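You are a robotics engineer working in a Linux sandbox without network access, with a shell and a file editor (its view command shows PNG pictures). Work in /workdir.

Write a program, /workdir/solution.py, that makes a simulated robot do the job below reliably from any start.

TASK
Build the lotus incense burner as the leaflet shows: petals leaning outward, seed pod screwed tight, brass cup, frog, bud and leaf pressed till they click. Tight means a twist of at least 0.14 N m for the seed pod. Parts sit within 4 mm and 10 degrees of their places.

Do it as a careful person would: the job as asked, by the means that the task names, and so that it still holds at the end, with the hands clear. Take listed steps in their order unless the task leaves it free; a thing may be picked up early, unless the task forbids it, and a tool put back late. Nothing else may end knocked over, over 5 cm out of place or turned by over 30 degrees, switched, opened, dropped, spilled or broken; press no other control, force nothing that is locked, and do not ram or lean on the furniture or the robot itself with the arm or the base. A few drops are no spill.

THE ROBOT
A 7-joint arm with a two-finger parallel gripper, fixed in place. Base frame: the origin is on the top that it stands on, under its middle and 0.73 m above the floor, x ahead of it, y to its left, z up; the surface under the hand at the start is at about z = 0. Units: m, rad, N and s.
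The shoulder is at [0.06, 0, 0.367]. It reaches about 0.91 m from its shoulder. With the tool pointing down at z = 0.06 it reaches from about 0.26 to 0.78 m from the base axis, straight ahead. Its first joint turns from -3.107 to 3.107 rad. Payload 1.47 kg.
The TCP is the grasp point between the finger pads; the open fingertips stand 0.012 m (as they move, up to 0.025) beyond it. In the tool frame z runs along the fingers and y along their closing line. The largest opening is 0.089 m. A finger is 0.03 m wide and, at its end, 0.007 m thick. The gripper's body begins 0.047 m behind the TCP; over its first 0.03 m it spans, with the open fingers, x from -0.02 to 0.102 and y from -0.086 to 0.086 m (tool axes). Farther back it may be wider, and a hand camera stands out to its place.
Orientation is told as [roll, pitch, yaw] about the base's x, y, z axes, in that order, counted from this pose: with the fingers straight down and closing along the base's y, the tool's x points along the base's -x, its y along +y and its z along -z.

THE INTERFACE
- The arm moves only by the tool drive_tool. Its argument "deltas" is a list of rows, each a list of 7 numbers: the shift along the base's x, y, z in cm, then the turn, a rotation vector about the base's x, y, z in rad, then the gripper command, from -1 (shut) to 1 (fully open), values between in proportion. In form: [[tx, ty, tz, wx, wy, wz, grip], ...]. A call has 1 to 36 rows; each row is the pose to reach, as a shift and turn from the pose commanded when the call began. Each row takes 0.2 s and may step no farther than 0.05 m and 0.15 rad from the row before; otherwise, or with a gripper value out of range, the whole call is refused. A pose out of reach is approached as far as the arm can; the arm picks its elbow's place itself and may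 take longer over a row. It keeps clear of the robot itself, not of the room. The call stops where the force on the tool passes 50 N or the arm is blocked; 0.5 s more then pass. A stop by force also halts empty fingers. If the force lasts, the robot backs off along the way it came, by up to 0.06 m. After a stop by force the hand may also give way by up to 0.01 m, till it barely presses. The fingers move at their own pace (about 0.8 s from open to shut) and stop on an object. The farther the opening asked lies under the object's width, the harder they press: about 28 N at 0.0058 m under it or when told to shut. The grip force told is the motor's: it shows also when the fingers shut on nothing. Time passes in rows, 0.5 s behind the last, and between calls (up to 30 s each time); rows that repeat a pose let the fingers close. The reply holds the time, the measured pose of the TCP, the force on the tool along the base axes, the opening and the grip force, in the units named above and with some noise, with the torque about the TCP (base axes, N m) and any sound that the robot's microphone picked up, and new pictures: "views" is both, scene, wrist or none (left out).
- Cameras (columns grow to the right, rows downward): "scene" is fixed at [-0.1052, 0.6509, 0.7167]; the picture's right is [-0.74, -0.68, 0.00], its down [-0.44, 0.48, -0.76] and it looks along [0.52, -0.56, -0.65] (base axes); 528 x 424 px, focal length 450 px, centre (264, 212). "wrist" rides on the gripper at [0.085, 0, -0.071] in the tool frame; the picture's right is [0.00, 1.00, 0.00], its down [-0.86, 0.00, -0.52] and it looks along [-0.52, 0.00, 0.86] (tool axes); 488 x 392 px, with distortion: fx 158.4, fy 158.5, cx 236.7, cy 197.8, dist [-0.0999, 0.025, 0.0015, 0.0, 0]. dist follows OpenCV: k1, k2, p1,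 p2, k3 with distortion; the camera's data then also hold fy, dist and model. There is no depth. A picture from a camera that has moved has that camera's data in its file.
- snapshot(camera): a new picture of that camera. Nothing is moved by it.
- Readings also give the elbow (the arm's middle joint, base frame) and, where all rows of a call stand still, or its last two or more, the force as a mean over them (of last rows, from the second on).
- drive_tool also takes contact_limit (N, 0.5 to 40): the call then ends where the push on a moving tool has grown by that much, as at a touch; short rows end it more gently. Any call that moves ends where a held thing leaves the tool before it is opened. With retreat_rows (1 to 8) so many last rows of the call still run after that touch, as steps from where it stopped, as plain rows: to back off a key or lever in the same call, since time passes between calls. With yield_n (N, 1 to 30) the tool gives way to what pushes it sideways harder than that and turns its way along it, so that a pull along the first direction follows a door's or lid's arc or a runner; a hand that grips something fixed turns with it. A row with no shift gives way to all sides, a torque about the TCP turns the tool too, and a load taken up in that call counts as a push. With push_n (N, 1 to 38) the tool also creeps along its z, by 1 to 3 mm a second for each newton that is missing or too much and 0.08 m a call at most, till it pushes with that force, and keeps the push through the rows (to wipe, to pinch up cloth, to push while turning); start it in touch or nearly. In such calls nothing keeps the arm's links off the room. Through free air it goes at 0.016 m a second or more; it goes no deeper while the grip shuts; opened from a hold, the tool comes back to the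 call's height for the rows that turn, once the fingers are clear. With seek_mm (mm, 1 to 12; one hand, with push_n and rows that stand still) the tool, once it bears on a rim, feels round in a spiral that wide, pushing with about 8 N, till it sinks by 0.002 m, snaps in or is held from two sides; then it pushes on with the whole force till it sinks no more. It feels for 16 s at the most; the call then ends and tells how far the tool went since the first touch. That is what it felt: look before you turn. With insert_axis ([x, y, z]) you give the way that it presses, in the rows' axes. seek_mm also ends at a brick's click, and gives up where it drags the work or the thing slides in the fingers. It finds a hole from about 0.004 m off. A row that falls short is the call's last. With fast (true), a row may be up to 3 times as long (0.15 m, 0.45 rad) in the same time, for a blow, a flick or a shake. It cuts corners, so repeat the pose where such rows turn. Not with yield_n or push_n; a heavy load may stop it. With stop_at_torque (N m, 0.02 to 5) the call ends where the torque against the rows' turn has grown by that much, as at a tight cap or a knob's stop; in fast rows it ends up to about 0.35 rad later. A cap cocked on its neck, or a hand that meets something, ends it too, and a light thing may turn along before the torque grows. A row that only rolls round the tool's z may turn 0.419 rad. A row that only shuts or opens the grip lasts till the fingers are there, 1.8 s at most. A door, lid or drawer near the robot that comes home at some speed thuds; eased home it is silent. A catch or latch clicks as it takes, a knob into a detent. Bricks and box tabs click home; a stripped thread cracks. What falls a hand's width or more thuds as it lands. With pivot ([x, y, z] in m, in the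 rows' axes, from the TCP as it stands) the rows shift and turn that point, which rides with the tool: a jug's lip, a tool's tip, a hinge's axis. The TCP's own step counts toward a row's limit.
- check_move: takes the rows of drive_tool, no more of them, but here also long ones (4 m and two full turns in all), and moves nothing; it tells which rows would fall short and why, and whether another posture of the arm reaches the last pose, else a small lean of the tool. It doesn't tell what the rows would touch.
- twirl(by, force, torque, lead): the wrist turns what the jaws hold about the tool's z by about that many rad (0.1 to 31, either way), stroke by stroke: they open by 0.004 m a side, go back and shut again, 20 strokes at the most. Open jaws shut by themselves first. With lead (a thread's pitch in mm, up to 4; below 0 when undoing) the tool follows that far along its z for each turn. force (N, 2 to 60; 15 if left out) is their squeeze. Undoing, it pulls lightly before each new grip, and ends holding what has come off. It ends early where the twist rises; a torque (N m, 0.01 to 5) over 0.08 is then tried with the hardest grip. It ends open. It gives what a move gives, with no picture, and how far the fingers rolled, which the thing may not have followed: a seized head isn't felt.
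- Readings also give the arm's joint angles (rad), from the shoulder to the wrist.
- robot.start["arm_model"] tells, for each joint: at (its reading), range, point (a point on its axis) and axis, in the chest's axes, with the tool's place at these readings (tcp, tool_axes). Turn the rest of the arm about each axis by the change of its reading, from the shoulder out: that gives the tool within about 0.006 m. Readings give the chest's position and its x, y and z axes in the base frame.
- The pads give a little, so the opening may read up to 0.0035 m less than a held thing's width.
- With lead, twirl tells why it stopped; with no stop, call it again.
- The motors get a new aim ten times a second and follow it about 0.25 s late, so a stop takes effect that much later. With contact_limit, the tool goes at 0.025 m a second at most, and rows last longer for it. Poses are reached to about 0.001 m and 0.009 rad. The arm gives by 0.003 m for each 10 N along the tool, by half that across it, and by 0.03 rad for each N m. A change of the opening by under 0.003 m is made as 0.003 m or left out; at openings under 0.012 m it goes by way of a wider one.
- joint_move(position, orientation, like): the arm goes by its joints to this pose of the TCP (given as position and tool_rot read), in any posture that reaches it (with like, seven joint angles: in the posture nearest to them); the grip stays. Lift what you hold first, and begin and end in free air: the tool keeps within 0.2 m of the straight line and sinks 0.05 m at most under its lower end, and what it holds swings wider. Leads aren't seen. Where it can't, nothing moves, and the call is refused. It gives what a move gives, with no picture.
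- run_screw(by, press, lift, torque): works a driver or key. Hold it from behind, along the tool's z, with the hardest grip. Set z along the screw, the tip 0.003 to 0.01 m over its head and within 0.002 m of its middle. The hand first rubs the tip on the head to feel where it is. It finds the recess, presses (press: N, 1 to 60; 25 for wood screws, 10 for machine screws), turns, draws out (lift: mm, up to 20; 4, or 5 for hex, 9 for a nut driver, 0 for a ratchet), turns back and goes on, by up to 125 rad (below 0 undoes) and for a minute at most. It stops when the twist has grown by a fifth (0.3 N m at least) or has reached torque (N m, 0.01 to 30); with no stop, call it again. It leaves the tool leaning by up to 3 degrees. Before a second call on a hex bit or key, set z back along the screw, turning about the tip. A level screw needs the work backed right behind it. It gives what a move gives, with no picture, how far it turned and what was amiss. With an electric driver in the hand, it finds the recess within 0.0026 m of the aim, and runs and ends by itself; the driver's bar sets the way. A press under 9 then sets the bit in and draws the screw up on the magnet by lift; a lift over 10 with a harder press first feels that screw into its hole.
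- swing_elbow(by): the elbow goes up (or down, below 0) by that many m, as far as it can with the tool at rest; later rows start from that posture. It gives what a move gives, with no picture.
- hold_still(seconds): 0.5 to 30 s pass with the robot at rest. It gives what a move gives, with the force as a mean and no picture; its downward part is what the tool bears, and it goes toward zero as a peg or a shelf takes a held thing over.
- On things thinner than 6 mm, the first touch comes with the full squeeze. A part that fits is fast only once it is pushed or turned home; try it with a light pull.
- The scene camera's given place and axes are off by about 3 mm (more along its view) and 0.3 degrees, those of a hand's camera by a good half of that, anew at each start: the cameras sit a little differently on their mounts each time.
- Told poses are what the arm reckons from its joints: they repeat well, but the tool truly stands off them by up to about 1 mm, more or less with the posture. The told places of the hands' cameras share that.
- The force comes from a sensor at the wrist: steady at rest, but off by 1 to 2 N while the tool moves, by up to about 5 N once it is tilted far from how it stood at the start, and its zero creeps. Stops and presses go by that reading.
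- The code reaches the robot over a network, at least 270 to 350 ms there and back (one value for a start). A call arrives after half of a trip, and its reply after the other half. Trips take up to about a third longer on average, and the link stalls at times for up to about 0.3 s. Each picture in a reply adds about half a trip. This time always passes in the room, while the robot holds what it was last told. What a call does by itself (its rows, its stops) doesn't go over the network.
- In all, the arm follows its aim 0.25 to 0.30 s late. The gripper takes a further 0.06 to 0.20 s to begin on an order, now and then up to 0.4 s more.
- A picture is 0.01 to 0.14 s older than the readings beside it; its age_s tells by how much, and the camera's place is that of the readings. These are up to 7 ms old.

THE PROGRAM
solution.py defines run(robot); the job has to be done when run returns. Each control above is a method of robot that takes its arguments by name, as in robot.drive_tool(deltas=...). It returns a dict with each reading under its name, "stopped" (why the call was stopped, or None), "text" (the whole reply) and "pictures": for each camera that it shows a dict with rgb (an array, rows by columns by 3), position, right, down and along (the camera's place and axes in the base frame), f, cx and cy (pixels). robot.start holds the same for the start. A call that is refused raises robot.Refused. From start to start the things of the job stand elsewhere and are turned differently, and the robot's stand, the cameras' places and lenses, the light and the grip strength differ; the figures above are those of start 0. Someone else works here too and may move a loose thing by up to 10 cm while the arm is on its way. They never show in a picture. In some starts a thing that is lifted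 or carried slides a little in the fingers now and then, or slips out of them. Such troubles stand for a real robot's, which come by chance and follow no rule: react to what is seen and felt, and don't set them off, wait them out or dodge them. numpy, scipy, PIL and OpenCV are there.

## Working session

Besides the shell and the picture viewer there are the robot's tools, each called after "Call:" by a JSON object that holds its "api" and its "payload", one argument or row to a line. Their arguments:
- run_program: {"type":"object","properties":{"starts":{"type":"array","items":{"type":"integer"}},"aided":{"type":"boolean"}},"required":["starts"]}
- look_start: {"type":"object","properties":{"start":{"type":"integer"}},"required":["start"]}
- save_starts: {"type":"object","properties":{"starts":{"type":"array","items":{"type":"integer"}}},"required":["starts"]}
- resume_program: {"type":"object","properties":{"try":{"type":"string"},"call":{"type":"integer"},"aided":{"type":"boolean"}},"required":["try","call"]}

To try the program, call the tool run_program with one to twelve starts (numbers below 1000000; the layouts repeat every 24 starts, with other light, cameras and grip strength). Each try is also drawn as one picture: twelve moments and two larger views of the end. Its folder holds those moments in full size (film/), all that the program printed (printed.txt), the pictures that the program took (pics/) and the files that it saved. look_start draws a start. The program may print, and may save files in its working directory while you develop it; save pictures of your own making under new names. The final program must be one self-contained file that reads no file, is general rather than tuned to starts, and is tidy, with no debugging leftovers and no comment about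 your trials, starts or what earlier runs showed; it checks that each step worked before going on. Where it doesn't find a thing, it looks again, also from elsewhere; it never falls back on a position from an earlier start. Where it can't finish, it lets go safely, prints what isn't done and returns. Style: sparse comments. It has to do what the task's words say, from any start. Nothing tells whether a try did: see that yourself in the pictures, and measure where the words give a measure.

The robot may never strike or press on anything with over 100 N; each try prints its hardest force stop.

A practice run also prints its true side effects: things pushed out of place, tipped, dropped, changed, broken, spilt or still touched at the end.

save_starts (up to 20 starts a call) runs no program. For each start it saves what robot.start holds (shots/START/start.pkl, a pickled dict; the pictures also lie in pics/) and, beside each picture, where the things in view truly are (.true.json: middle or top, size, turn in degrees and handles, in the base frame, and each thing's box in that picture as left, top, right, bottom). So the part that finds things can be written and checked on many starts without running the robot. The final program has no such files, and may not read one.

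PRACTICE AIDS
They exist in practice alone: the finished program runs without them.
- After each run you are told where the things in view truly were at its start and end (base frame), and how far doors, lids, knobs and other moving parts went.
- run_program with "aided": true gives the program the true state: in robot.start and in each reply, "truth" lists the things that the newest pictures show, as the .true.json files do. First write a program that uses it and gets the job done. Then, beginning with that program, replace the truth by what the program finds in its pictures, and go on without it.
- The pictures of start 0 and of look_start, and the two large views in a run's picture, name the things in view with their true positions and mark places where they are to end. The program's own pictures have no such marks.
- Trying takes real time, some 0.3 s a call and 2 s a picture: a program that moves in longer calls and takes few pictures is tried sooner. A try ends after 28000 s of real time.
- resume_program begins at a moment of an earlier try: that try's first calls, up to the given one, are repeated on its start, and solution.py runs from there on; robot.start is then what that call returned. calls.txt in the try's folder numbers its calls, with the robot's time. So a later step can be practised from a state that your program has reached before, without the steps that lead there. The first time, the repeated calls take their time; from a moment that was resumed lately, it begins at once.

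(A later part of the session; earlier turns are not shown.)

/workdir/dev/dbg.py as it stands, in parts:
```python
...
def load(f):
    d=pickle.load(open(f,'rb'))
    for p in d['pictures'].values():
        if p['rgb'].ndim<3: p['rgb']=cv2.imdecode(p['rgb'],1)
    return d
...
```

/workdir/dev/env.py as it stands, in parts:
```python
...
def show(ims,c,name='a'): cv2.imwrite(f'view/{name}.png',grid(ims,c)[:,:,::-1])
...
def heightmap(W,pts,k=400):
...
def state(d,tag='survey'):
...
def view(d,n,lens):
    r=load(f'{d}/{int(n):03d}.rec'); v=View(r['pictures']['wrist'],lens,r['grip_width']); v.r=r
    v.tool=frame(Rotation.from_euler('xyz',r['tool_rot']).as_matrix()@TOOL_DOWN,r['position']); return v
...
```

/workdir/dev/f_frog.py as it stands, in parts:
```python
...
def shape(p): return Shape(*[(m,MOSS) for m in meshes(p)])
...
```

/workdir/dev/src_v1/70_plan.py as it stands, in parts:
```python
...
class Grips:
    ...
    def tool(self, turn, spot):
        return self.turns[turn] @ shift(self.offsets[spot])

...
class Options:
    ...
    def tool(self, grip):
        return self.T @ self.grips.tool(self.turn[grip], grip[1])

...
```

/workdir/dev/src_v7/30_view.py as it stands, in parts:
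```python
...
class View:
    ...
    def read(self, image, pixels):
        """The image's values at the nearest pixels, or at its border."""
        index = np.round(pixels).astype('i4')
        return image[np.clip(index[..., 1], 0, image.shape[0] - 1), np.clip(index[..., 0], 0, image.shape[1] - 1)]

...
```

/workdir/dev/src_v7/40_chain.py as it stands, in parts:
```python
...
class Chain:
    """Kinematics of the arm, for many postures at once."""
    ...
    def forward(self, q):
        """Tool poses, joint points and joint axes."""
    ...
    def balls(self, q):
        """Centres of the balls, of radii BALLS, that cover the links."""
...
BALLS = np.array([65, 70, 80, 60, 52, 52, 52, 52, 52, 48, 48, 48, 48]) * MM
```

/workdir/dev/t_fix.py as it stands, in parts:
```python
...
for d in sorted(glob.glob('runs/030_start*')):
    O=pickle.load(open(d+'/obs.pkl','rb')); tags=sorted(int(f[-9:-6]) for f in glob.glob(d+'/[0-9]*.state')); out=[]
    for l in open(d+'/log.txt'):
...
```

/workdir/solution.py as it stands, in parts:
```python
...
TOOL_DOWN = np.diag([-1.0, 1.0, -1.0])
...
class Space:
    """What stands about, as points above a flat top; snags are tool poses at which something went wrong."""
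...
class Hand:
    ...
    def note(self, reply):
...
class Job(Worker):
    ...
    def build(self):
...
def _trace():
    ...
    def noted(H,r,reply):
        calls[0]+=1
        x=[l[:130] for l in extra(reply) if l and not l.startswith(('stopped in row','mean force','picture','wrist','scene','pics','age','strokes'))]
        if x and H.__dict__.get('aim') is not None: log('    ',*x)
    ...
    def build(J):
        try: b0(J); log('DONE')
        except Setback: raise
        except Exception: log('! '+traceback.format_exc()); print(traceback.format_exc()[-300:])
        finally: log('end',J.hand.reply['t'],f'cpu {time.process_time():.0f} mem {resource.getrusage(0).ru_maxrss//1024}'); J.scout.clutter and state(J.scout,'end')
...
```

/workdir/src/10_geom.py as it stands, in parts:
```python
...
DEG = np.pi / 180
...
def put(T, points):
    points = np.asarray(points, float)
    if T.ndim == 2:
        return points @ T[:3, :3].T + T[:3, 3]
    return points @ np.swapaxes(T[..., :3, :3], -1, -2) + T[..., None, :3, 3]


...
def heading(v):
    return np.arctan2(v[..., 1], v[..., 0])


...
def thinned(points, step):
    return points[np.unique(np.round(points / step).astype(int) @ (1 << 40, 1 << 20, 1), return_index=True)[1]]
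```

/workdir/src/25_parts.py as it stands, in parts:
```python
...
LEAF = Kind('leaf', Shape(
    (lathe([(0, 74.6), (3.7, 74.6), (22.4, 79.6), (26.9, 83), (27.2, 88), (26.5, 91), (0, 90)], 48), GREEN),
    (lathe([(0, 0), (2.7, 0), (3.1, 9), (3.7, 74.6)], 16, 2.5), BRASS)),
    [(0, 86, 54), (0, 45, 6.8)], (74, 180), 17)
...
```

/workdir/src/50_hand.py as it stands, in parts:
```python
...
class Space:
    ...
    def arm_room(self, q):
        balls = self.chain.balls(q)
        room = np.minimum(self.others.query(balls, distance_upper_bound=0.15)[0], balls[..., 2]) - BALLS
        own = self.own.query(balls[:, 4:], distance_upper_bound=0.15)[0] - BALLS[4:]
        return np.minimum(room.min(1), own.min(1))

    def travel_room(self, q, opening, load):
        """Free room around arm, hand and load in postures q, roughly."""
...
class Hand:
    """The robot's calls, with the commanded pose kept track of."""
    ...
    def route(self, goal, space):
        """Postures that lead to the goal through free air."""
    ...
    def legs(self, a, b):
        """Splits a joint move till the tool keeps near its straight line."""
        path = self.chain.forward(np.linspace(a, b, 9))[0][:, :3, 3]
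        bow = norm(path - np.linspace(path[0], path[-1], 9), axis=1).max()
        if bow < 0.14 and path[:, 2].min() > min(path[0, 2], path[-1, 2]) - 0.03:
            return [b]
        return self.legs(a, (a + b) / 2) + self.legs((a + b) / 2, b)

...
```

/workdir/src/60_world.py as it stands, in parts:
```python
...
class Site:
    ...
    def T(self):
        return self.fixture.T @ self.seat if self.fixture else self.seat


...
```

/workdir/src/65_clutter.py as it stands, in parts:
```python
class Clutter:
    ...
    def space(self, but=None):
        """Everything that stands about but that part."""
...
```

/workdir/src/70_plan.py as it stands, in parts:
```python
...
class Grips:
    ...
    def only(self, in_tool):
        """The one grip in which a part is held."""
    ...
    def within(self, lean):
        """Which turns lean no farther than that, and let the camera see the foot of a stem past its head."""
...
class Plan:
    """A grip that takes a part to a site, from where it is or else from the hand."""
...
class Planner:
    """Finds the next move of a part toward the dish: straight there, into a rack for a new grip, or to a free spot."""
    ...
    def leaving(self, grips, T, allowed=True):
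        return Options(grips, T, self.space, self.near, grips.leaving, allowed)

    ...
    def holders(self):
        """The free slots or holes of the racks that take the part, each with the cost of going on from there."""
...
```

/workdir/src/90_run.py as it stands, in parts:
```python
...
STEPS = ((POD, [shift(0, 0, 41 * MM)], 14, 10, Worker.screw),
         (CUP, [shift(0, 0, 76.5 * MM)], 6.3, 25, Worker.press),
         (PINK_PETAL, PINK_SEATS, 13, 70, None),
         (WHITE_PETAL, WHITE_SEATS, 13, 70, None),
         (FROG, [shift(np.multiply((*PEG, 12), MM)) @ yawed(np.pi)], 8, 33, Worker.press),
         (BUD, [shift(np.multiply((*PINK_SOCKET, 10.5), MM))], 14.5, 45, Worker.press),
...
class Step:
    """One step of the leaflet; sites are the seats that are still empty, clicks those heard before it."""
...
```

```bash
cd /workdir; sed -i "s/'age','strokes'))/'age','strokes','stops so far'))/" dev/trace.py; grep -v "stops so far" runs/031_start84/log.txt | grep -n "leaf" | head; grep -v "stops so far" runs/031_start84/log.txt | sed -n '/^#.* leaf/,$p' | cut -c1-170 | head -90
```

```text
251:#312 c792 t1780 leaf 397,464,23 t87 y36 m0.81 v2
282:! #342 c848 advance the leaf does not go in
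317:! #375 c899 advance the leaf does not go in
321:#382 c917 t2011 leaf 217,343,24 t75 y66 m0.71 v2
329:#393 c941 t2063 leaf 410,118,13 t1 y-1 m0.62 v2
335:TICK leaf #394 c954 t2096
#312 c792 t1780 leaf 397,464,23 t87 y36 m0.81 v2
  plan 5.2 rack 377,-234,3 t0 y0 lean 33 60 pad 0,-0,16  out 2s
  held #315 w53.6 s0.80 0.7,0.7,14.3 -1,1,-1
  grow 5 150
   #316 h80.3 -0.1,1.0 r -1.2,2.5 s78 f90/146 F -1,2,1 
   #317 h38.8 0.3,1.4 r -0.8,1.0 s85 f89/116 F -1,2,1 
   #318 h20.9 0.9,-0.5 r 0.4,-0.4 s84 f92/112 F -1,2,1 
   #319 h17.5 -1.0,-0.7 r -0.2,-0.1 s87 f93/107 F -1,2,2 L3
   #320 h20.2 -0.5,-0.2 r -0.3,-0.1 s85 f91/113 F -1,2,1 
   #321 h17.7 0.7,-1.5 r -0.2,-0.1 s85 f91/107 F -1,2,2 L3
   #322 h19.5 0.2,-2.3 r -0.2,-0.2 s84 f90/109 F -1,2,1 
   #323 h17.6 1.7,1.9 r 0.7,0.3 s89 f90/110 F -1,2,2 L3
   #324 h19.5 2.0,2.2 r 0.7,0.3 s85 f93/112 F -1,2,1 
   #325 h17.6 1.5,-2.3 r -0.3,0.0 s86 f90/105 F -1,2,2 L3
   #326 h19.8 0.9,-2.2 r -0.3,-0.0 s83 f92/108 F -1,1,1 
   #327 h17.6 -1.1,0.3 r -0.1,-0.2 s88 f93/107 F -1,2,2 L3
   #328 h19.7 -0.4,1.6 r -0.3,-0.2 s85 f91/113 F -1,2,1 
   #329 h17.4 2.5,-0.5 r 0.3,-0.0 s87 f92/106 F -1,1,2 L3
   #330 h20.4 2.4,-0.1 r 0.2,0.0 s86 f89/110 F -1,2,1 
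   #331 h17.8 -4.4,-0.3 r 0.3,-0.1 s88 f93/114 F -1,2,2 L3
   #332 h20.1 -4.2,-0.7 r 0.4,-0.1 s85 f91/115 F -1,2,1 
   #333 h17.7 -0.9,3.1 r -0.3,0.2 s86 f91/113 F -1,2,2 L3
   #334 h19.3 -0.8,2.8 r -0.2,0.2 s85 f91/114 F -1,1,1 
   #335 h17.6 1.3,1.1 r 0.1,0.0 s88 f92/109 F -1,2,2 L3
   #336 h19.8 1.2,1.0 r 0.4,-0.2 s85 f91/111 F -1,2,1 
   #337 h17.8 2.6,-3.7 r -0.3,0.3 s88 f91/104 F -1,1,2 L3
   #338 h19.6 2.3,-3.5 r -0.3,0.4 s86 f91/106 F -1,2,1 
   #339 h17.7 -1.5,0.7 r -0.3,0.3 s87 f91/110 F -1,2,2 L3
   #340 h19.3 -1.0,1.2 r -0.3,0.3 s86 f88/112 F -1,2,1 
   #341 h17.8 -3.7,-0.5 r 0.4,-0.3 s88 f92/114 F -1,2,3 L3
   #342 h19.6 -3.9,-0.2 r 0.3,-0.2 s86 f92/115 F -1,2,1 
! #342 c848 advance the leaf does not go in
  replan 3.0 rack 400,413,3 t0 y5 lean None 58 pad 2,1,14  out 2s
! #343 c853 advance the arm was stopped on its way
  replan 3.2 rack 377,-236,3 t0 y0 lean None 59 pad 2,1,14  out 2s
   #345 h79.5 0.4,0.0 r -0.0,0.1 s81 f88/190 F -2,1,0 
   #346 h39.7 0.9,-0.5 r -0.2,-0.0 s80 f91/179 F -2,1,0 
   #347 h21.1 0.2,-0.4 r -0.1,-0.4 s80 f93/164 F -2,1,0 
   #348 h15.7 -0.4,2.1 r 0.1,-0.9 s82 f92/158 F -2,1,2 L3
   #349 h15.8 -0.5,2.3 r 0.2,-0.9 s81 f91/158 F -2,2,1 L5
   #350 h19.5 -0.8,1.8 r 0.5,-0.5 s80 f93/166 F -2,1,0 
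   #351 h18.2 0.9,-0.8 r -0.3,-0.3 s82 f91/158 F -2,1,2 L3
   #352 h20.0 0.9,-0.5 r -0.3,-0.3 s78 f91/166 F -2,1,0 
   #353 h18.2 -0.8,-2.0 r -0.4,0.5 s82 f89/159 F -2,1,1 L3
   #354 h20.0 -0.7,-1.9 r -0.3,0.6 s80 f88/162 F -2,1,0 
   #355 h18.0 -1.3,1.3 r 0.4,-0.3 s80 f92/163 F -2,1,1 L3
   #356 h19.8 -1.2,0.7 r 0.3,0.0 s78 f92/165 F -2,1,0 
   #357 h18.3 1.0,-4.1 r 0.4,-0.0 s81 f91/157 F -2,1,1 L3
   #358 h20.2 1.1,-4.0 r 0.3,-0.2 s81 f91/158 F -2,1,0 
   #359 h18.2 2.9,-0.8 r -0.3,-0.3 s84 f90/162 F -2,1,1 L3
   #360 h20.0 3.0,-1.5 r -0.5,0.3 s81 f92/165 F -2,1,0 
   #361 h15.9 -0.4,2.4 r 0.2,-0.3 s83 f91/158 F -2,2,2 L3
   #362 h15.8 -0.4,2.1 r 0.2,-0.5 s82 f92/158 F -2,1,2 L5
   #363 h19.9 -0.5,2.1 r 0.4,-0.4 s81 f94/167 F -2,1,0 
   #364 h18.2 -0.8,-0.8 r -0.2,0.2 s84 f92/160 F -2,1,1 L3
   #365 h20.0 -0.7,-0.6 r -0.3,0.2 s80 f92/164 F -2,1,1 
   #366 h15.9 -0.4,2.0 r -0.2,0.3 s85 f91/159 F -2,1,2 L3
   #367 h15.8 -0.4,2.0 r 0.1,0.4 s83 f91/159 F -2,1,1 L5
   #368 h19.8 -0.4,2.0 r 0.2,0.3 s79 f92/167 F -2,1,0 
   #369 h18.4 1.9,1.9 r 0.2,-0.5 s81 f92/164 F -2,1,1 L3
   #370 h20.2 1.8,1.8 r 0.3,-0.4 s83 f92/166 F -2,1,0 
   #371 h18.5 1.6,-4.3 r -0.4,0.2 s81 f89/158 F -2,1,1 L3
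   #372 h20.0 1.8,-4.8 r -0.7,0.8 s78 f92/159 F -2,1,0 
   #373 h15.8 -0.5,2.5 r 0.3,-1.2 s83 f90/158 F -2,1,2 L3
   #374 h15.8 -0.5,2.3 r 0.3,-1.0 s83 f90/158 F -2,1,2 L5
   #375 h20.0 -0.3,1.8 r 0.3,-1.0 s84 f94/165 F -2,1,0 
! #375 c899 advance the leaf does not go in
  replan 3.3 spot 218,344,25 t74 y0 lean None 24 pad 2,1,13  in 9s
   #377 h22.2 -78.4,0.3 r 1.2,1.2 s86 f94/165 F 1,1,1 
   #378 h6.8 -21.0,0.7 r 0.1,-0.1 s85 f94/165 F 0,1,0 
#382 c917 t2011 leaf 217,343,24 t75 y66 m0.71 v2
  plan 0.8 dish 411,118,10 t0 y-0 lean 53 23 pad 0,0,11  out 0s
  held #385 w52.8 s0.92 -0.5,0.1,11.6 1,-1,1
   #386 h79.7 -1.9,0.5 r -1.4,1.2 s77 f86/32 F 0,1,1 
   #387 h36.2 -1.4,-0.8 r -1.5,-0.2 s71 f83/35 F 0,1,1 
   #388 h18.4 1.0,-0.4 r 0.7,-0.6 s69 f92/19 F 0,1,1 
   #389 h0.2 1.6,0.5 r 1.9,-0.1 s65 f87/21 F -0,1,2 L3
  seated #392 s0.64 m0.62/0.62 0.2,0.2,2.3 r 0.6,-0.1,-0.3
#393 c941 t2063 leaf 410,118,13 t1 y-1 m0.62 v2
  down #394 lean 0 part 6.3,2.7,2.8 r 2.4,-4.5,-0.1
    press 3 409.7,117.2,101.8 F -0,0,1
    press 14 417.5,121.0,101.5 F -0,0,1
    press 26 417.6,121.4,101.4 F 0,1,2
    press 40 417.1,120.7,100.8 F -1,0,3
TICK leaf #394 c954 t2096
#397 c958 t2103 incense cone 464,250,0 t0 y-94 m0.81 v2
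  plan 0.8 dish 334,63,88 t0 y-0 lean 8 8 pad -0,-0,23  out 1s
  held #400 w12.0 s0.91 -0.2,0.3,22.9 -0,-2,-0
   #401 h79.9 -0.6,-1.9 r -2.0,-1.0 s92 f95/19 F 0,0,1 
   #402 h29.0 -0.2,0.4 r -0.2,-0.3 s96 f93/23 F 0,0,1 
```

```bash
cd /workdir; export OMP_NUM_THREADS=1; sed -n '846,860p' runs/031_start84/calls.txt | cut -c1-300; ls runs/031_start84 | grep -v "\.rec" | tr '\n' ' '; ls runs/031_start84/film | head -20; python - <<'E'
exec(open('dev/env.py').read())
d='runs/031_start84'
for n in (342,343,344):
    r=load(f'{d}/{n}.rec'); print(n,r['t'],r['position'],r['tool_rot'],r['joint angles'],r['elbow'])
W,K=state(d,'312'); print(W.wall[:3,3],heading(W.wall[:3,0])/DEG,W.leaflet[:3,3],heading(W.leaflet[:3,0])/DEG, W.dish.T[:3,3])
show([heightmap(W,K.points,700)],1)
E
```

```text
846 1877.0 s drive_tool
847 1878.5 s drive_tool
848 1879.9 s drive_tool
849 1882.9 s drive_tool
850 1883.9 s drive_tool
851 1888.1 s joint_move
852 1890.0 s joint_move
853 1891.0 s drive_tool
854 1895.3 s joint_move
855 1896.3 s drive_tool
856 1896.8 s check_move
857 1899.6 s drive_tool
858 1901.9 s drive_tool
859 1903.3 s drive_tool
860 1905.5 s drive_tool
016.state 028.state 035.state 046.state 050.state 061.state 074.state 083.state 094.state 105.state 116.state 127.state 146.state 157.state 168.state 180.state 191.state 202.state 212.state 214.state 225.state 237.state 248.state 260.state 271.state 282.state 293.state 297.state 308.state 312.state 382.state 393.state 397.state calls.txt end.state film film.png log.txt obs.pkl pics printed.txt solution.py survey.state 00_0s.png
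01_40s.png
02_117s.png
03_230s.png
04_360s.png
05_508s.png
06_780s.png
07_1067s.png
08_1317s.png
09_1542s.png
10_1895s.png
11_2148s.png
342 1878.5 [0.3812, -0.2422, 0.1167] [0.012, -1.007, 2.434] [-0.524, 0.965, -0.194, 1.379, 0.138, 1.824, -0.063] [0.2892, -0.1439, 0.4911]
343 1883.9 [0.3813, -0.2424, 0.1769] [0.012, -1.007, 2.434] [-0.517, 0.852, -0.204, 1.395, 0.122, 1.92, -0.059] [0.2759, -0.135, 0.5211]
344 1891.0 [0.4955, -0.0433, 0.407] [0.031, -1.016, 2.4] [-0.239, 0.689, -0.164, 1.016, 0.517, 2.393, 0.506] [0.2779, -0.062, 0.56]
[ 0.7  0.1 -0. ] 0.07465258170476743 [0.5  0.09 0.  ] -0.46753900799287595 [ 0.33  0.06 -0.  ]
```

View /workdir/view/a.png

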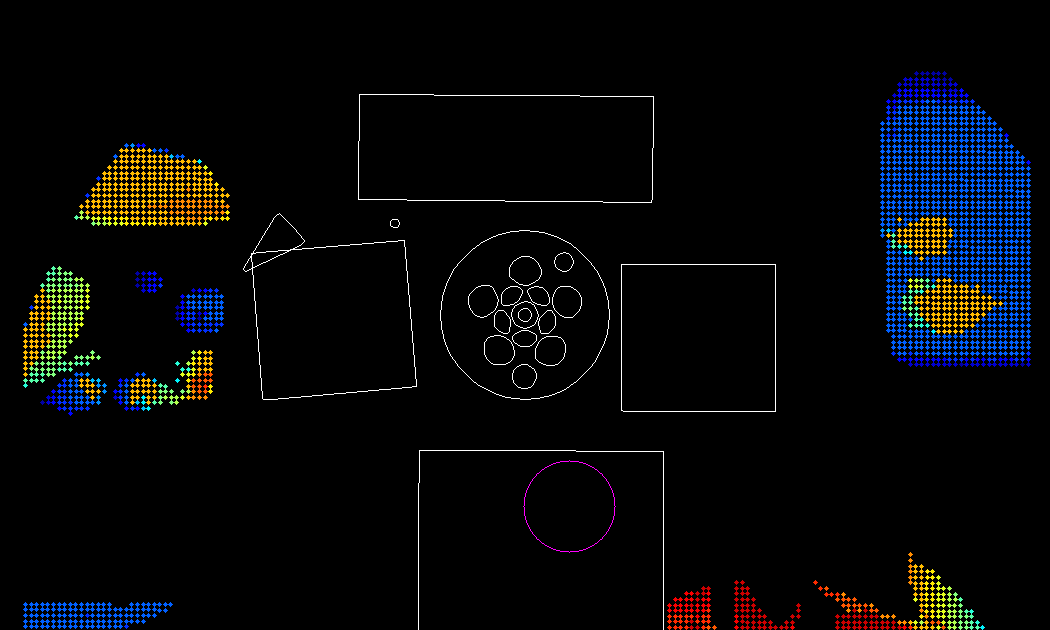

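```bash
cd /workdir; export OMP_NUM_THREADS=1; cat src/40_chain.py; python - <<'E'
exec(open('dev/env.py').read())
np.set_printoptions(precision=3,suppress=True,linewidth=150)
d='runs/031_start84'
W,K=state(d,'312'); S=K.space(); print(W.wall[:3,3])
for n in (343,344):
    r=load(f'{d}/{n}.rec'); q=np.array([r['joint angles']]); print(n,S.arm_room(q),S.travel_room(q,.05,np.zeros((0,3)))); print(np.c_[W.chain.balls(q)[0],BALLS])
E
python - <<'E'
import json
t=json.load(open('/workdir/shots/12/pics/000_scene.true.json'))
t=t if isinstance(t,list) else t.get('things',t)
for x in t:
    if 'petal' not in x['name']: print(x['name'],x.get('centre') or x.get('middle') or x.get('top'),x.get('size'))
E
```

```text
# ---------------------------------------------------------------- the arm

class Chain:
    """Kinematics of the arm, for many postures at once."""

    def __init__(self, start):
        model, chest = start['arm_model'], np.array(start['chest position'])
        self.rest = np.array(model['at'])
        self.low, self.high = np.array(model['range']).T
        self.points = np.array(model['point']) + chest
        self.axes = unit(np.array(model['axis'], float))
        self.tool = frame(np.array(model['tool_axes']).T, np.array(model['tcp']) + chest)
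        self.foot = self.points[0] * (1, 1, 0)
        self.cross = np.cross(np.eye(3), self.axes[:, None])

    def forward(self, q):
        """Tool poses, joint points and joint axes."""
        R, t = np.tile(np.eye(3), (len(q), 1, 1)), np.zeros((len(q), 3))
        points, axes = [], []
        for point, axis, K, angle in zip(self.points, self.axes, self.cross, (q - self.rest).T):
            points.append(R @ point + t)
            axes.append(R @ axis)
            R = R @ (np.eye(3) + np.sin(angle)[:, None, None] * K + (1 - np.cos(angle))[:, None, None] * (K @ K))
            t = points[-1] - R @ point
        T = np.tile(np.eye(4), (len(q), 1, 1))
        T[:, :3, :3], T[:, :3, 3] = R, t
        return T @ self.tool, np.stack(points, 1), np.stack(axes, 1)

    def solve(self, T, q, rounds=30):
        """Postures near q that reach T, and whether they do."""
        q, todo = np.array(q, float), np.arange(len(T))
        low, high = self.low + 0.12, self.high - 0.12
        for _ in range(rounds):
            now, points, axes = self.forward(q[todo])
            error = np.hstack([T[todo, :3, 3] - now[:, :3, 3], 0.25 * rotvec(T[todo] @ inv(now))])
            busy = np.abs(error).max(1) > 0.5 * MM
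            todo, error, now, points, axes = todo[busy], error[busy], now[busy], points[busy], axes[busy]
            if not len(todo):
                break
            J = np.concatenate([np.cross(axes, now[:, None, :3, 3] - points), 0.25 * axes], -1)
            for _ in range(2):
                normal = np.swapaxes(J, 1, 2) @ J + 2e-4 * np.eye(6)
                step = (J @ np.linalg.solve(normal, error[..., None]))[..., 0]
                J[((q[todo] <= low) & (step < 0)) | ((q[todo] >= high) & (step > 0))] = 0
            step *= np.minimum(1, 0.5 / (np.abs(step).max(1, keepdims=True) + 1e-9))
            q[todo] = np.clip(q[todo] + step, low, high)
        done = np.ones(len(T), bool)
        done[todo] = False
        return q, done

    def seeds(self, T, swing, flip):
        """Rough postures for T with the elbow swung aside and the wrist flipped or not."""
        wrist = T[:, :3, 3] - 0.247 * T[:, :3, 2] - self.points[0]
        wrist -= unit(wrist * (1, 1, 0)) * (-0.06 if flip else 0.06)
        span = np.clip(norm(wrist, axis=1), 0.15, 0.63)
        bend = np.arccos(np.clip((span ** 2 - 0.298 ** 2 - 0.351 ** 2) / (2 * 0.298 * 0.351), -1, 1))
        lift = np.arctan2(0.351 * np.sin(bend), 0.298 + 0.351 * np.cos(bend))
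        q = np.zeros((len(T), 7))
        q[:, 0] = heading(wrist) - 0.8 * swing
        q[:, 1] = np.arctan2(norm(wrist[:, :2], axis=1), wrist[:, 2]) - lift - 0.18
        q[:, 2] = swing
        q[:, 3] = bend + 0.4
        _, _, axes = self.forward(q)
        along, hinge, z = axes[:, 4], axes[:, 5], T[:, :3, 2]
        wanted = unit(np.cross(along, z)) * (-1 if flip else 1)
        q[:, 4] = np.arctan2((np.cross(hinge, wanted) * along).sum(1), (hinge * wanted).sum(1))
        q[:, 5] = np.arccos(np.clip((along * z).sum(1), -1, 1)) * (-1 if flip else 1)
        q[:, 6] = rotvec(inv(self.forward(q)[0]) @ T)[:, 2]
        return np.clip(q, self.low + 0.12, self.high - 0.12)

    def balls(self, q):
        """Centres of the balls, of radii BALLS, that cover the links."""
        T, points, axes = self.forward(q)
        shoulder, elbow, wrist = points[:, 1], points[:, 3], points[:, 4]
        centres = [shoulder + s * (elbow - shoulder) for s in (0.5, 0.75, 1)]
        centres += [wrist - s * axes[:, 4] for s in (0.3, 0.22, 0.15, 0.08)]
        centres += [wrist + s * axes[:, 5] for s in (-0.03, 0.03)]
        centres += [T[:, :3, 3] - s * T[:, :3, 2] for s in (0.27, 0.22, 0.17, 0.12)]
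        return np.stack(centres, 1)


BALLS = np.array([65, 70, 80, 60, 52, 52, 52, 52, 52, 48, 48, 48, 48]) * MM


[ 0.703  0.1   -0.001]
343 [0.193] [0.078]
[[ 0.168 -0.067  0.444  0.065]
 [ 0.222 -0.101  0.483  0.07 ]
 [ 0.276 -0.135  0.521  0.08 ]
 [ 0.344 -0.18   0.556  0.06 ]
 [ 0.389 -0.224  0.507  0.052]
 [ 0.429 -0.263  0.464  0.052]
 [ 0.469 -0.301  0.421  0.052]
 [ 0.494 -0.368  0.374  0.052]
 [ 0.534 -0.323  0.371  0.052]
 [ 0.557 -0.388  0.321  0.048]
 [ 0.524 -0.361  0.294  0.048]
 [ 0.492 -0.334  0.268  0.048]
 [ 0.459 -0.307  0.241  0.048]]
344 [-0.003] [0.007]
[[ 0.169 -0.031  0.464  0.065]
 [ 0.223 -0.046  0.512  0.07 ]
 [ 0.278 -0.062  0.56   0.08 ]
 [ 0.329 -0.073  0.631  0.06 ]
 [ 0.403 -0.103  0.621  0.052]
 [ 0.467 -0.128  0.612  0.052]
 [ 0.532 -0.154  0.604  0.052]
 [ 0.594 -0.209  0.582  0.052]
 [ 0.617 -0.159  0.605  0.052]
 [ 0.67  -0.192  0.549  0.048]
 [ 0.638 -0.165  0.522  0.048]
 [ 0.606 -0.137  0.496  0.048]
 [ 0.573 -0.11   0.47   0.048]]
lotus leaf dish [0.336, 0.065, 0.028] [0.24, 0.24, 0.055]
incense cone [0.465, 0.251, 0.017] [0.013, 0.013, 0.034]
seed pod [0.378, -0.125, 0.041] [0.037, 0.037, 0.042]
brass incense cup [0.539, -0.166, 0.01] [0.018, 0.018, 0.019]
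lotus bud [0.378, -0.238, 0.066] [0.026, 0.026, 0.123]
lotus leaf [0.429, 0.43, 0.025] [0.054, 0.054, 0.091]
burner frog [0.412, 0.291, 0.036] [0.034, 0.034, 0.033]
```

View /workdir/runs/031_start84/film/10_1895s.png

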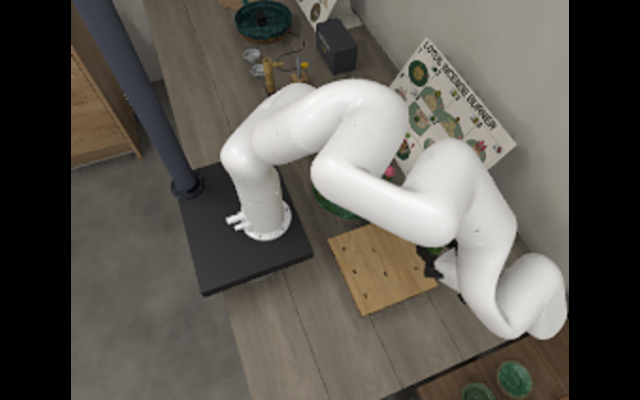

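```bash
cd /workdir; export OMP_NUM_THREADS=1; cat > dev/t84.py <<'E'
exec(open('dev/env.py').read())
np.set_printoptions(precision=3,suppress=True,linewidth=150)
d='runs/031_start84'
W,K=state(d,'312'); O=pickle.load(open(d+'/obs.pkl','rb'))
v=view(d,342,W.lens); p=[p for p in W.parts if p.kind is LEAF][0]; in_tool=inv(v.tool)@O[342][1]
v=view(d,343,W.lens); p.T=v.tool@in_tool; q=np.array(v.r['joint angles'])
st=Step(W.dish,0,*[r for r in STEPS if r[0] is LEAF][0]); W.snags=[]
P=Planner(K,st,p,q); G=st.grips[0].only(in_tool)
H=Hand.__new__(Hand); H.chain=W.chain; H.q=q; H.opening=.042; H.load=put(in_tool,thinned(LEAF.shape.hull,.012)); H.random=np.random.default_rng(0)
S=K.space(p)
for site,_,onw in P.holders():
    pl=Plan(None,P.leaving(G,site.T,G.within(np.pi)),site,onw); print(site.T[:3,3],pl.cost,pl.leave[1])
    if site.T[1,3]>0:
        r=H.route(pl.leave[1],S); stops=[s for a,b in zip(r,r[1:]) for s in H.legs(a,b)]
        a=q
        for s in stops:
            Q=np.linspace(a,s,9); print(s,W.chain.forward(s[None])[0][0,:3,3],S.arm_room(Q)); a=s
E
python dev/t84.py
```

```text
[ 0.377 -0.234  0.003] 2.2849320274930625 [-0.658  1.016  0.     1.12   0.031  2.016  0.041]
[0.4   0.413 0.003] 2.9683709689868296 [ 0.5    0.438 -0.014  2.201  1.461  0.987  0.613]
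[-0.54   0.699 -0.237  0.894  0.101  2.57  -0.052] [ 0.381 -0.242  0.437] [0.193 0.099 0.095 0.092 0.092 0.094 0.097 0.396 0.398]
[ 0.516 -0.069 -0.062  2.115  1.118  1.175  1.253] [0.413 0.37  0.423] [0.398 0.071 0.046 0.038 0.044 0.064 0.098 0.447 0.439]
[ 0.5    0.438 -0.014  2.201  1.461  0.987  0.613] [0.413 0.371 0.163] [0.439 0.408 0.376 0.343 0.31  0.277 0.244 0.211 0.179]
```

```bash
cd /workdir; export OMP_NUM_THREADS=1; cat >> dev/t84.py <<'E'
site=[s for s,_,_ in P.holders() if s.T[1,3]>0][0]
o=P.leaving(G,site.T,G.within(np.pi)); 
costs,post=G.costs(o.T,P.space,q,G.leaving,np.ones((18,1),bool)); q44=np.array(load(d+'/344.rec')['joint angles'])
for c,g in zip(costs[:,0],post):
    if np.isfinite(c):
        try: r=H.route(g,S)
        except Setback: continue
        stops=[q]+[s for a,b in zip(r,r[1:]) for s in H.legs(a,b)]
        Q=np.vstack([np.linspace(a,b,40) for a,b in zip(stops,stops[1:])]); e=np.abs(Q-q44).max(1)
        print(round(c,2),g,len(stops),e.min().round(2),e.argmin(),S.arm_room(Q).min().round(3))
E
python dev/t84.py | tail -n +6; grep -h "text" -r dev/*.py | head -0; python - <<'E'
exec(open('/workdir/dev/env.py').read())
for n in (343,344,345): print(load(f'runs/031_start84/{n}.rec')['text'][:700]); print('--')
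E
grep -n "stopped\|leant" runs/031_start84/log.txt | grep -v "stops so far" | head; grep -m2 "stops so far" runs/031_start84/log.txt | cut -c1-400
```

```text
1.52 [ 1.239  0.364 -0.01   2.32  -1.679  0.882 -0.531] 5 0.56 39 0.033
1.78 [ 1.14   0.259 -0.058  2.47  -2.253  0.699 -0.351] 5 0.56 39 0.036
2.8 [ 1.66   0.764 -0.725  2.678 -0.023 -1.102 -2.561] 5 0.56 39 0.052
1.88 [0.712 0.231 0.052 2.501 2.604 0.636 0.242] 5 0.25 53 0.054
1.61 [0.563 0.304 0.041 2.408 1.956 0.776 0.479] 5 0.24 57 0.048
1.36 [ 0.5    0.438 -0.014  2.201  1.461  0.987  0.613] 4 0.22 51 0.038
3.13 [ 0.47   0.618 -0.03   1.891  1.108  1.232  0.676] 4 0.22 52 0.039
1.81 [ 1.284  0.524  0.027  2.057 -1.263  1.113 -0.622] 4 0.56 39 0.015
15:     fingers rolled: 0.716 stopped: the twist at the wrist rose to the torque asked for
285:! #343 c853 advance the arm was stopped on its way
     the wrist leant on something, up to 28 N stops so far: 1, the hardest at 143 N stopped: the force on the tool passed its limit at 143 N (the readings are from after the stop); the commanded pose is now the mea
     stops so far: 1, the hardest at 143 NTraceback (most recent call last):
  File "<stdin>", line 2, in <module>
KeyError: 'text'
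```

```bash
cd /workdir; cat dev/build.sh; cat > dev/e_jump.py <<'E'
def run(robot):
    H=Hand(robot); C=H.chain; out=[]
    def go(q,tag=''):
        q=np.array(q,float); T=C.forward(q[None])[0][0]; a,t=H.q.copy(),H.reply['t']
        ang=Rotation.from_matrix(T[:3,:3]@TOOL_DOWN).as_euler('xyz')
        try: H.note(robot.joint_move(position=T[:3,3].tolist(),orientation=ang.tolist(),like=q.tolist()))
        except robot.Refused as e: out.append((tag,a,q,None,0,str(e))); return
        out.append((tag,a,q,H.q.copy(),H.reply['t']-t,H.reply['text']))
    go([0,-.2,0,1.8,0,1.4,0]); go([-1.3,-.2,0,1.8,0,1.4,0])
    off=np.array([-1.4,0,0,0,0,0,0]); A=np.array([-0.54,0.699,-0.237,0.894,0.101,2.57,-0.052])+off; B=np.array([0.516,-0.069,-0.062,2.115,1.118,1.175,1.253])+off
    go(A); go(B,'AB'); go(A,'BA')
    for s in (.25,.5,.75,1): go(A+s*(B-A),'q')
    rnd=np.random.default_rng(0); S=Space(C)
    n=0
    while n<60:
        q=H.q+rnd.normal(0,rnd.choice([.15,.3,.6]),7)*(.7,.5,.5,.6,1.3,1,1.5)
        Q=np.linspace(H.q,q,12); T=C.forward(Q)[0]; b=C.balls(Q)
        if not(-2.0<q[0]<-1.0) or abs(q[2])>.7 or q[1]<-.2 or (q<C.low+.2).any() or (q>C.high-.2).any() or T[:,2,3].min()<.33 or T[-1,2,2]>-.3 or b[...,0].max()>.42 or T[:,0,3].max()>.42 or S.arm_room(Q).min()<.03 or len(H.legs(H.q,q))>1: continue
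        go(q); n+=1
    pickle.dump(out,open('out.pkl','wb'))
E
cp solution.py dev/sol_031.py; dev/build.sh dev/e_jump.py; tail -5 solution.py
```

```text
#!/bin/bash
# no arg: final program; "t": traced program; other args: traced + tails
cd /workdir
if [ -z "$1" ]; then cat src/*.py > solution.py; else shift; cat src/*.py dev/dbg.py dev/trace.py "$@" > solution.py; fi
python -m py_compile solution.py && rm -rf __pycache__
        except Exception: log('! '+traceback.format_exc()); print(traceback.format_exc()[-300:])
        finally: log('end',J.hand.reply['t'],f'cpu {time.process_time():.0f} mem {resource.getrusage(0).ru_maxrss//1024}'); J.scout.clutter and state(J.scout,'end')
    Job.build=build
    globals()['print']=lambda *a,**k:__import__('builtins').print(*a,**k) if k or not ': ' in str(a[0]) or 'Not' in str(a[0]) or 'Error' in str(a[0]) else None
_trace()
```

Call:
{"api": "run_program", "payload": {
  "starts": [84]
}}

```text
start 84: the program ran to its end; ended at 2614 s after 1235 calls; force stops 0; side effects: none; picture: runs/032_start84/film.png
truly, at the start (base frame, m): lotus leaf dish middle [0.336, 0.065, 0.028], turned -90.0 degrees; small pink petal middle [0.47, -0.125, 0.005], turned -52.0 degrees; small pink petal middle [0.515, -0.27, 0.005], turned -163.0 degrees; small pink petal middle [0.282, -0.367, 0.005], turned -98.0 degrees; small pink petal middle [0.344, -0.333, 0.005], turned 102.0 degrees; small pink petal middle [0.127, -0.353, 0.005], turned -143.0 degrees; large white petal middle [0.109, 0.315, 0.006], turned -160.0 degrees; large white petal middle [0.272, 0.336, 0.037], turned 4.0 degrees; large white petal middle [0.356, 0.242, 0.024], turned 113.0 degrees; large white petal middle [0.154, 0.52,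 0.006], turned 75.0 degrees; large white petal middle [0.349, 0.304, 0.037], turned 4.0 degrees; incense cone middle [0.465, 0.251, 0.017], turned 58.0 degrees; seed pod middle [0.378, -0.125, 0.041], turned 90.0 degrees; brass incense cup middle [0.539, -0.166, 0.01], turned 45.0 degrees; lotus bud middle [0.378, -0.238, 0.066], turned -90.0 degrees; lotus leaf middle [0.429, 0.43, 0.025], turned 128.0 degrees
truly, at the end (base frame, m): lotus leaf dish middle [0.336, 0.064, 0.028], turned -90.0 degrees; small pink petal middle [0.325, 0.099, 0.06], turned 108.0 degrees; small pink petal middle [0.3, 0.064, 0.06], turned 180.0 degrees; small pink petal middle [0.325, 0.03, 0.06], turned -108.0 degrees; small pink petal middle [0.365, 0.086, 0.06], turned 36.0 degrees; small pink petal middle [0.365, 0.043, 0.06], turned -36.0 degrees; large white petal middle [0.401, 0.064, 0.044], turned 0.0 degrees; large white petal middle [0.356, 0.126, 0.044], turned 72.0 degrees; large white petal middle [0.356, 0.003, 0.044], turned -72.0 degrees; large white petal middle [0.283, 0.102, 0.044], turned 144.0 degrees; large white petal middle [0.283, 0.026, 0.044], turned -144.0 degrees; incense cone middle [0.336, 0.064, 0.105], turned -41.0 degrees; seed pod middle [0.336, 0.064, 0.062], turned 120.0 degrees; brass incense cup middle [0.336, 0.064, 0.086], turned 163.0 degrees; lotus bud middle [0.412, 0.009, 0.072], turned -85.0 degrees; lotus leaf middle [0.412, 0.119, 0.056], turned -140.0 degrees
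```

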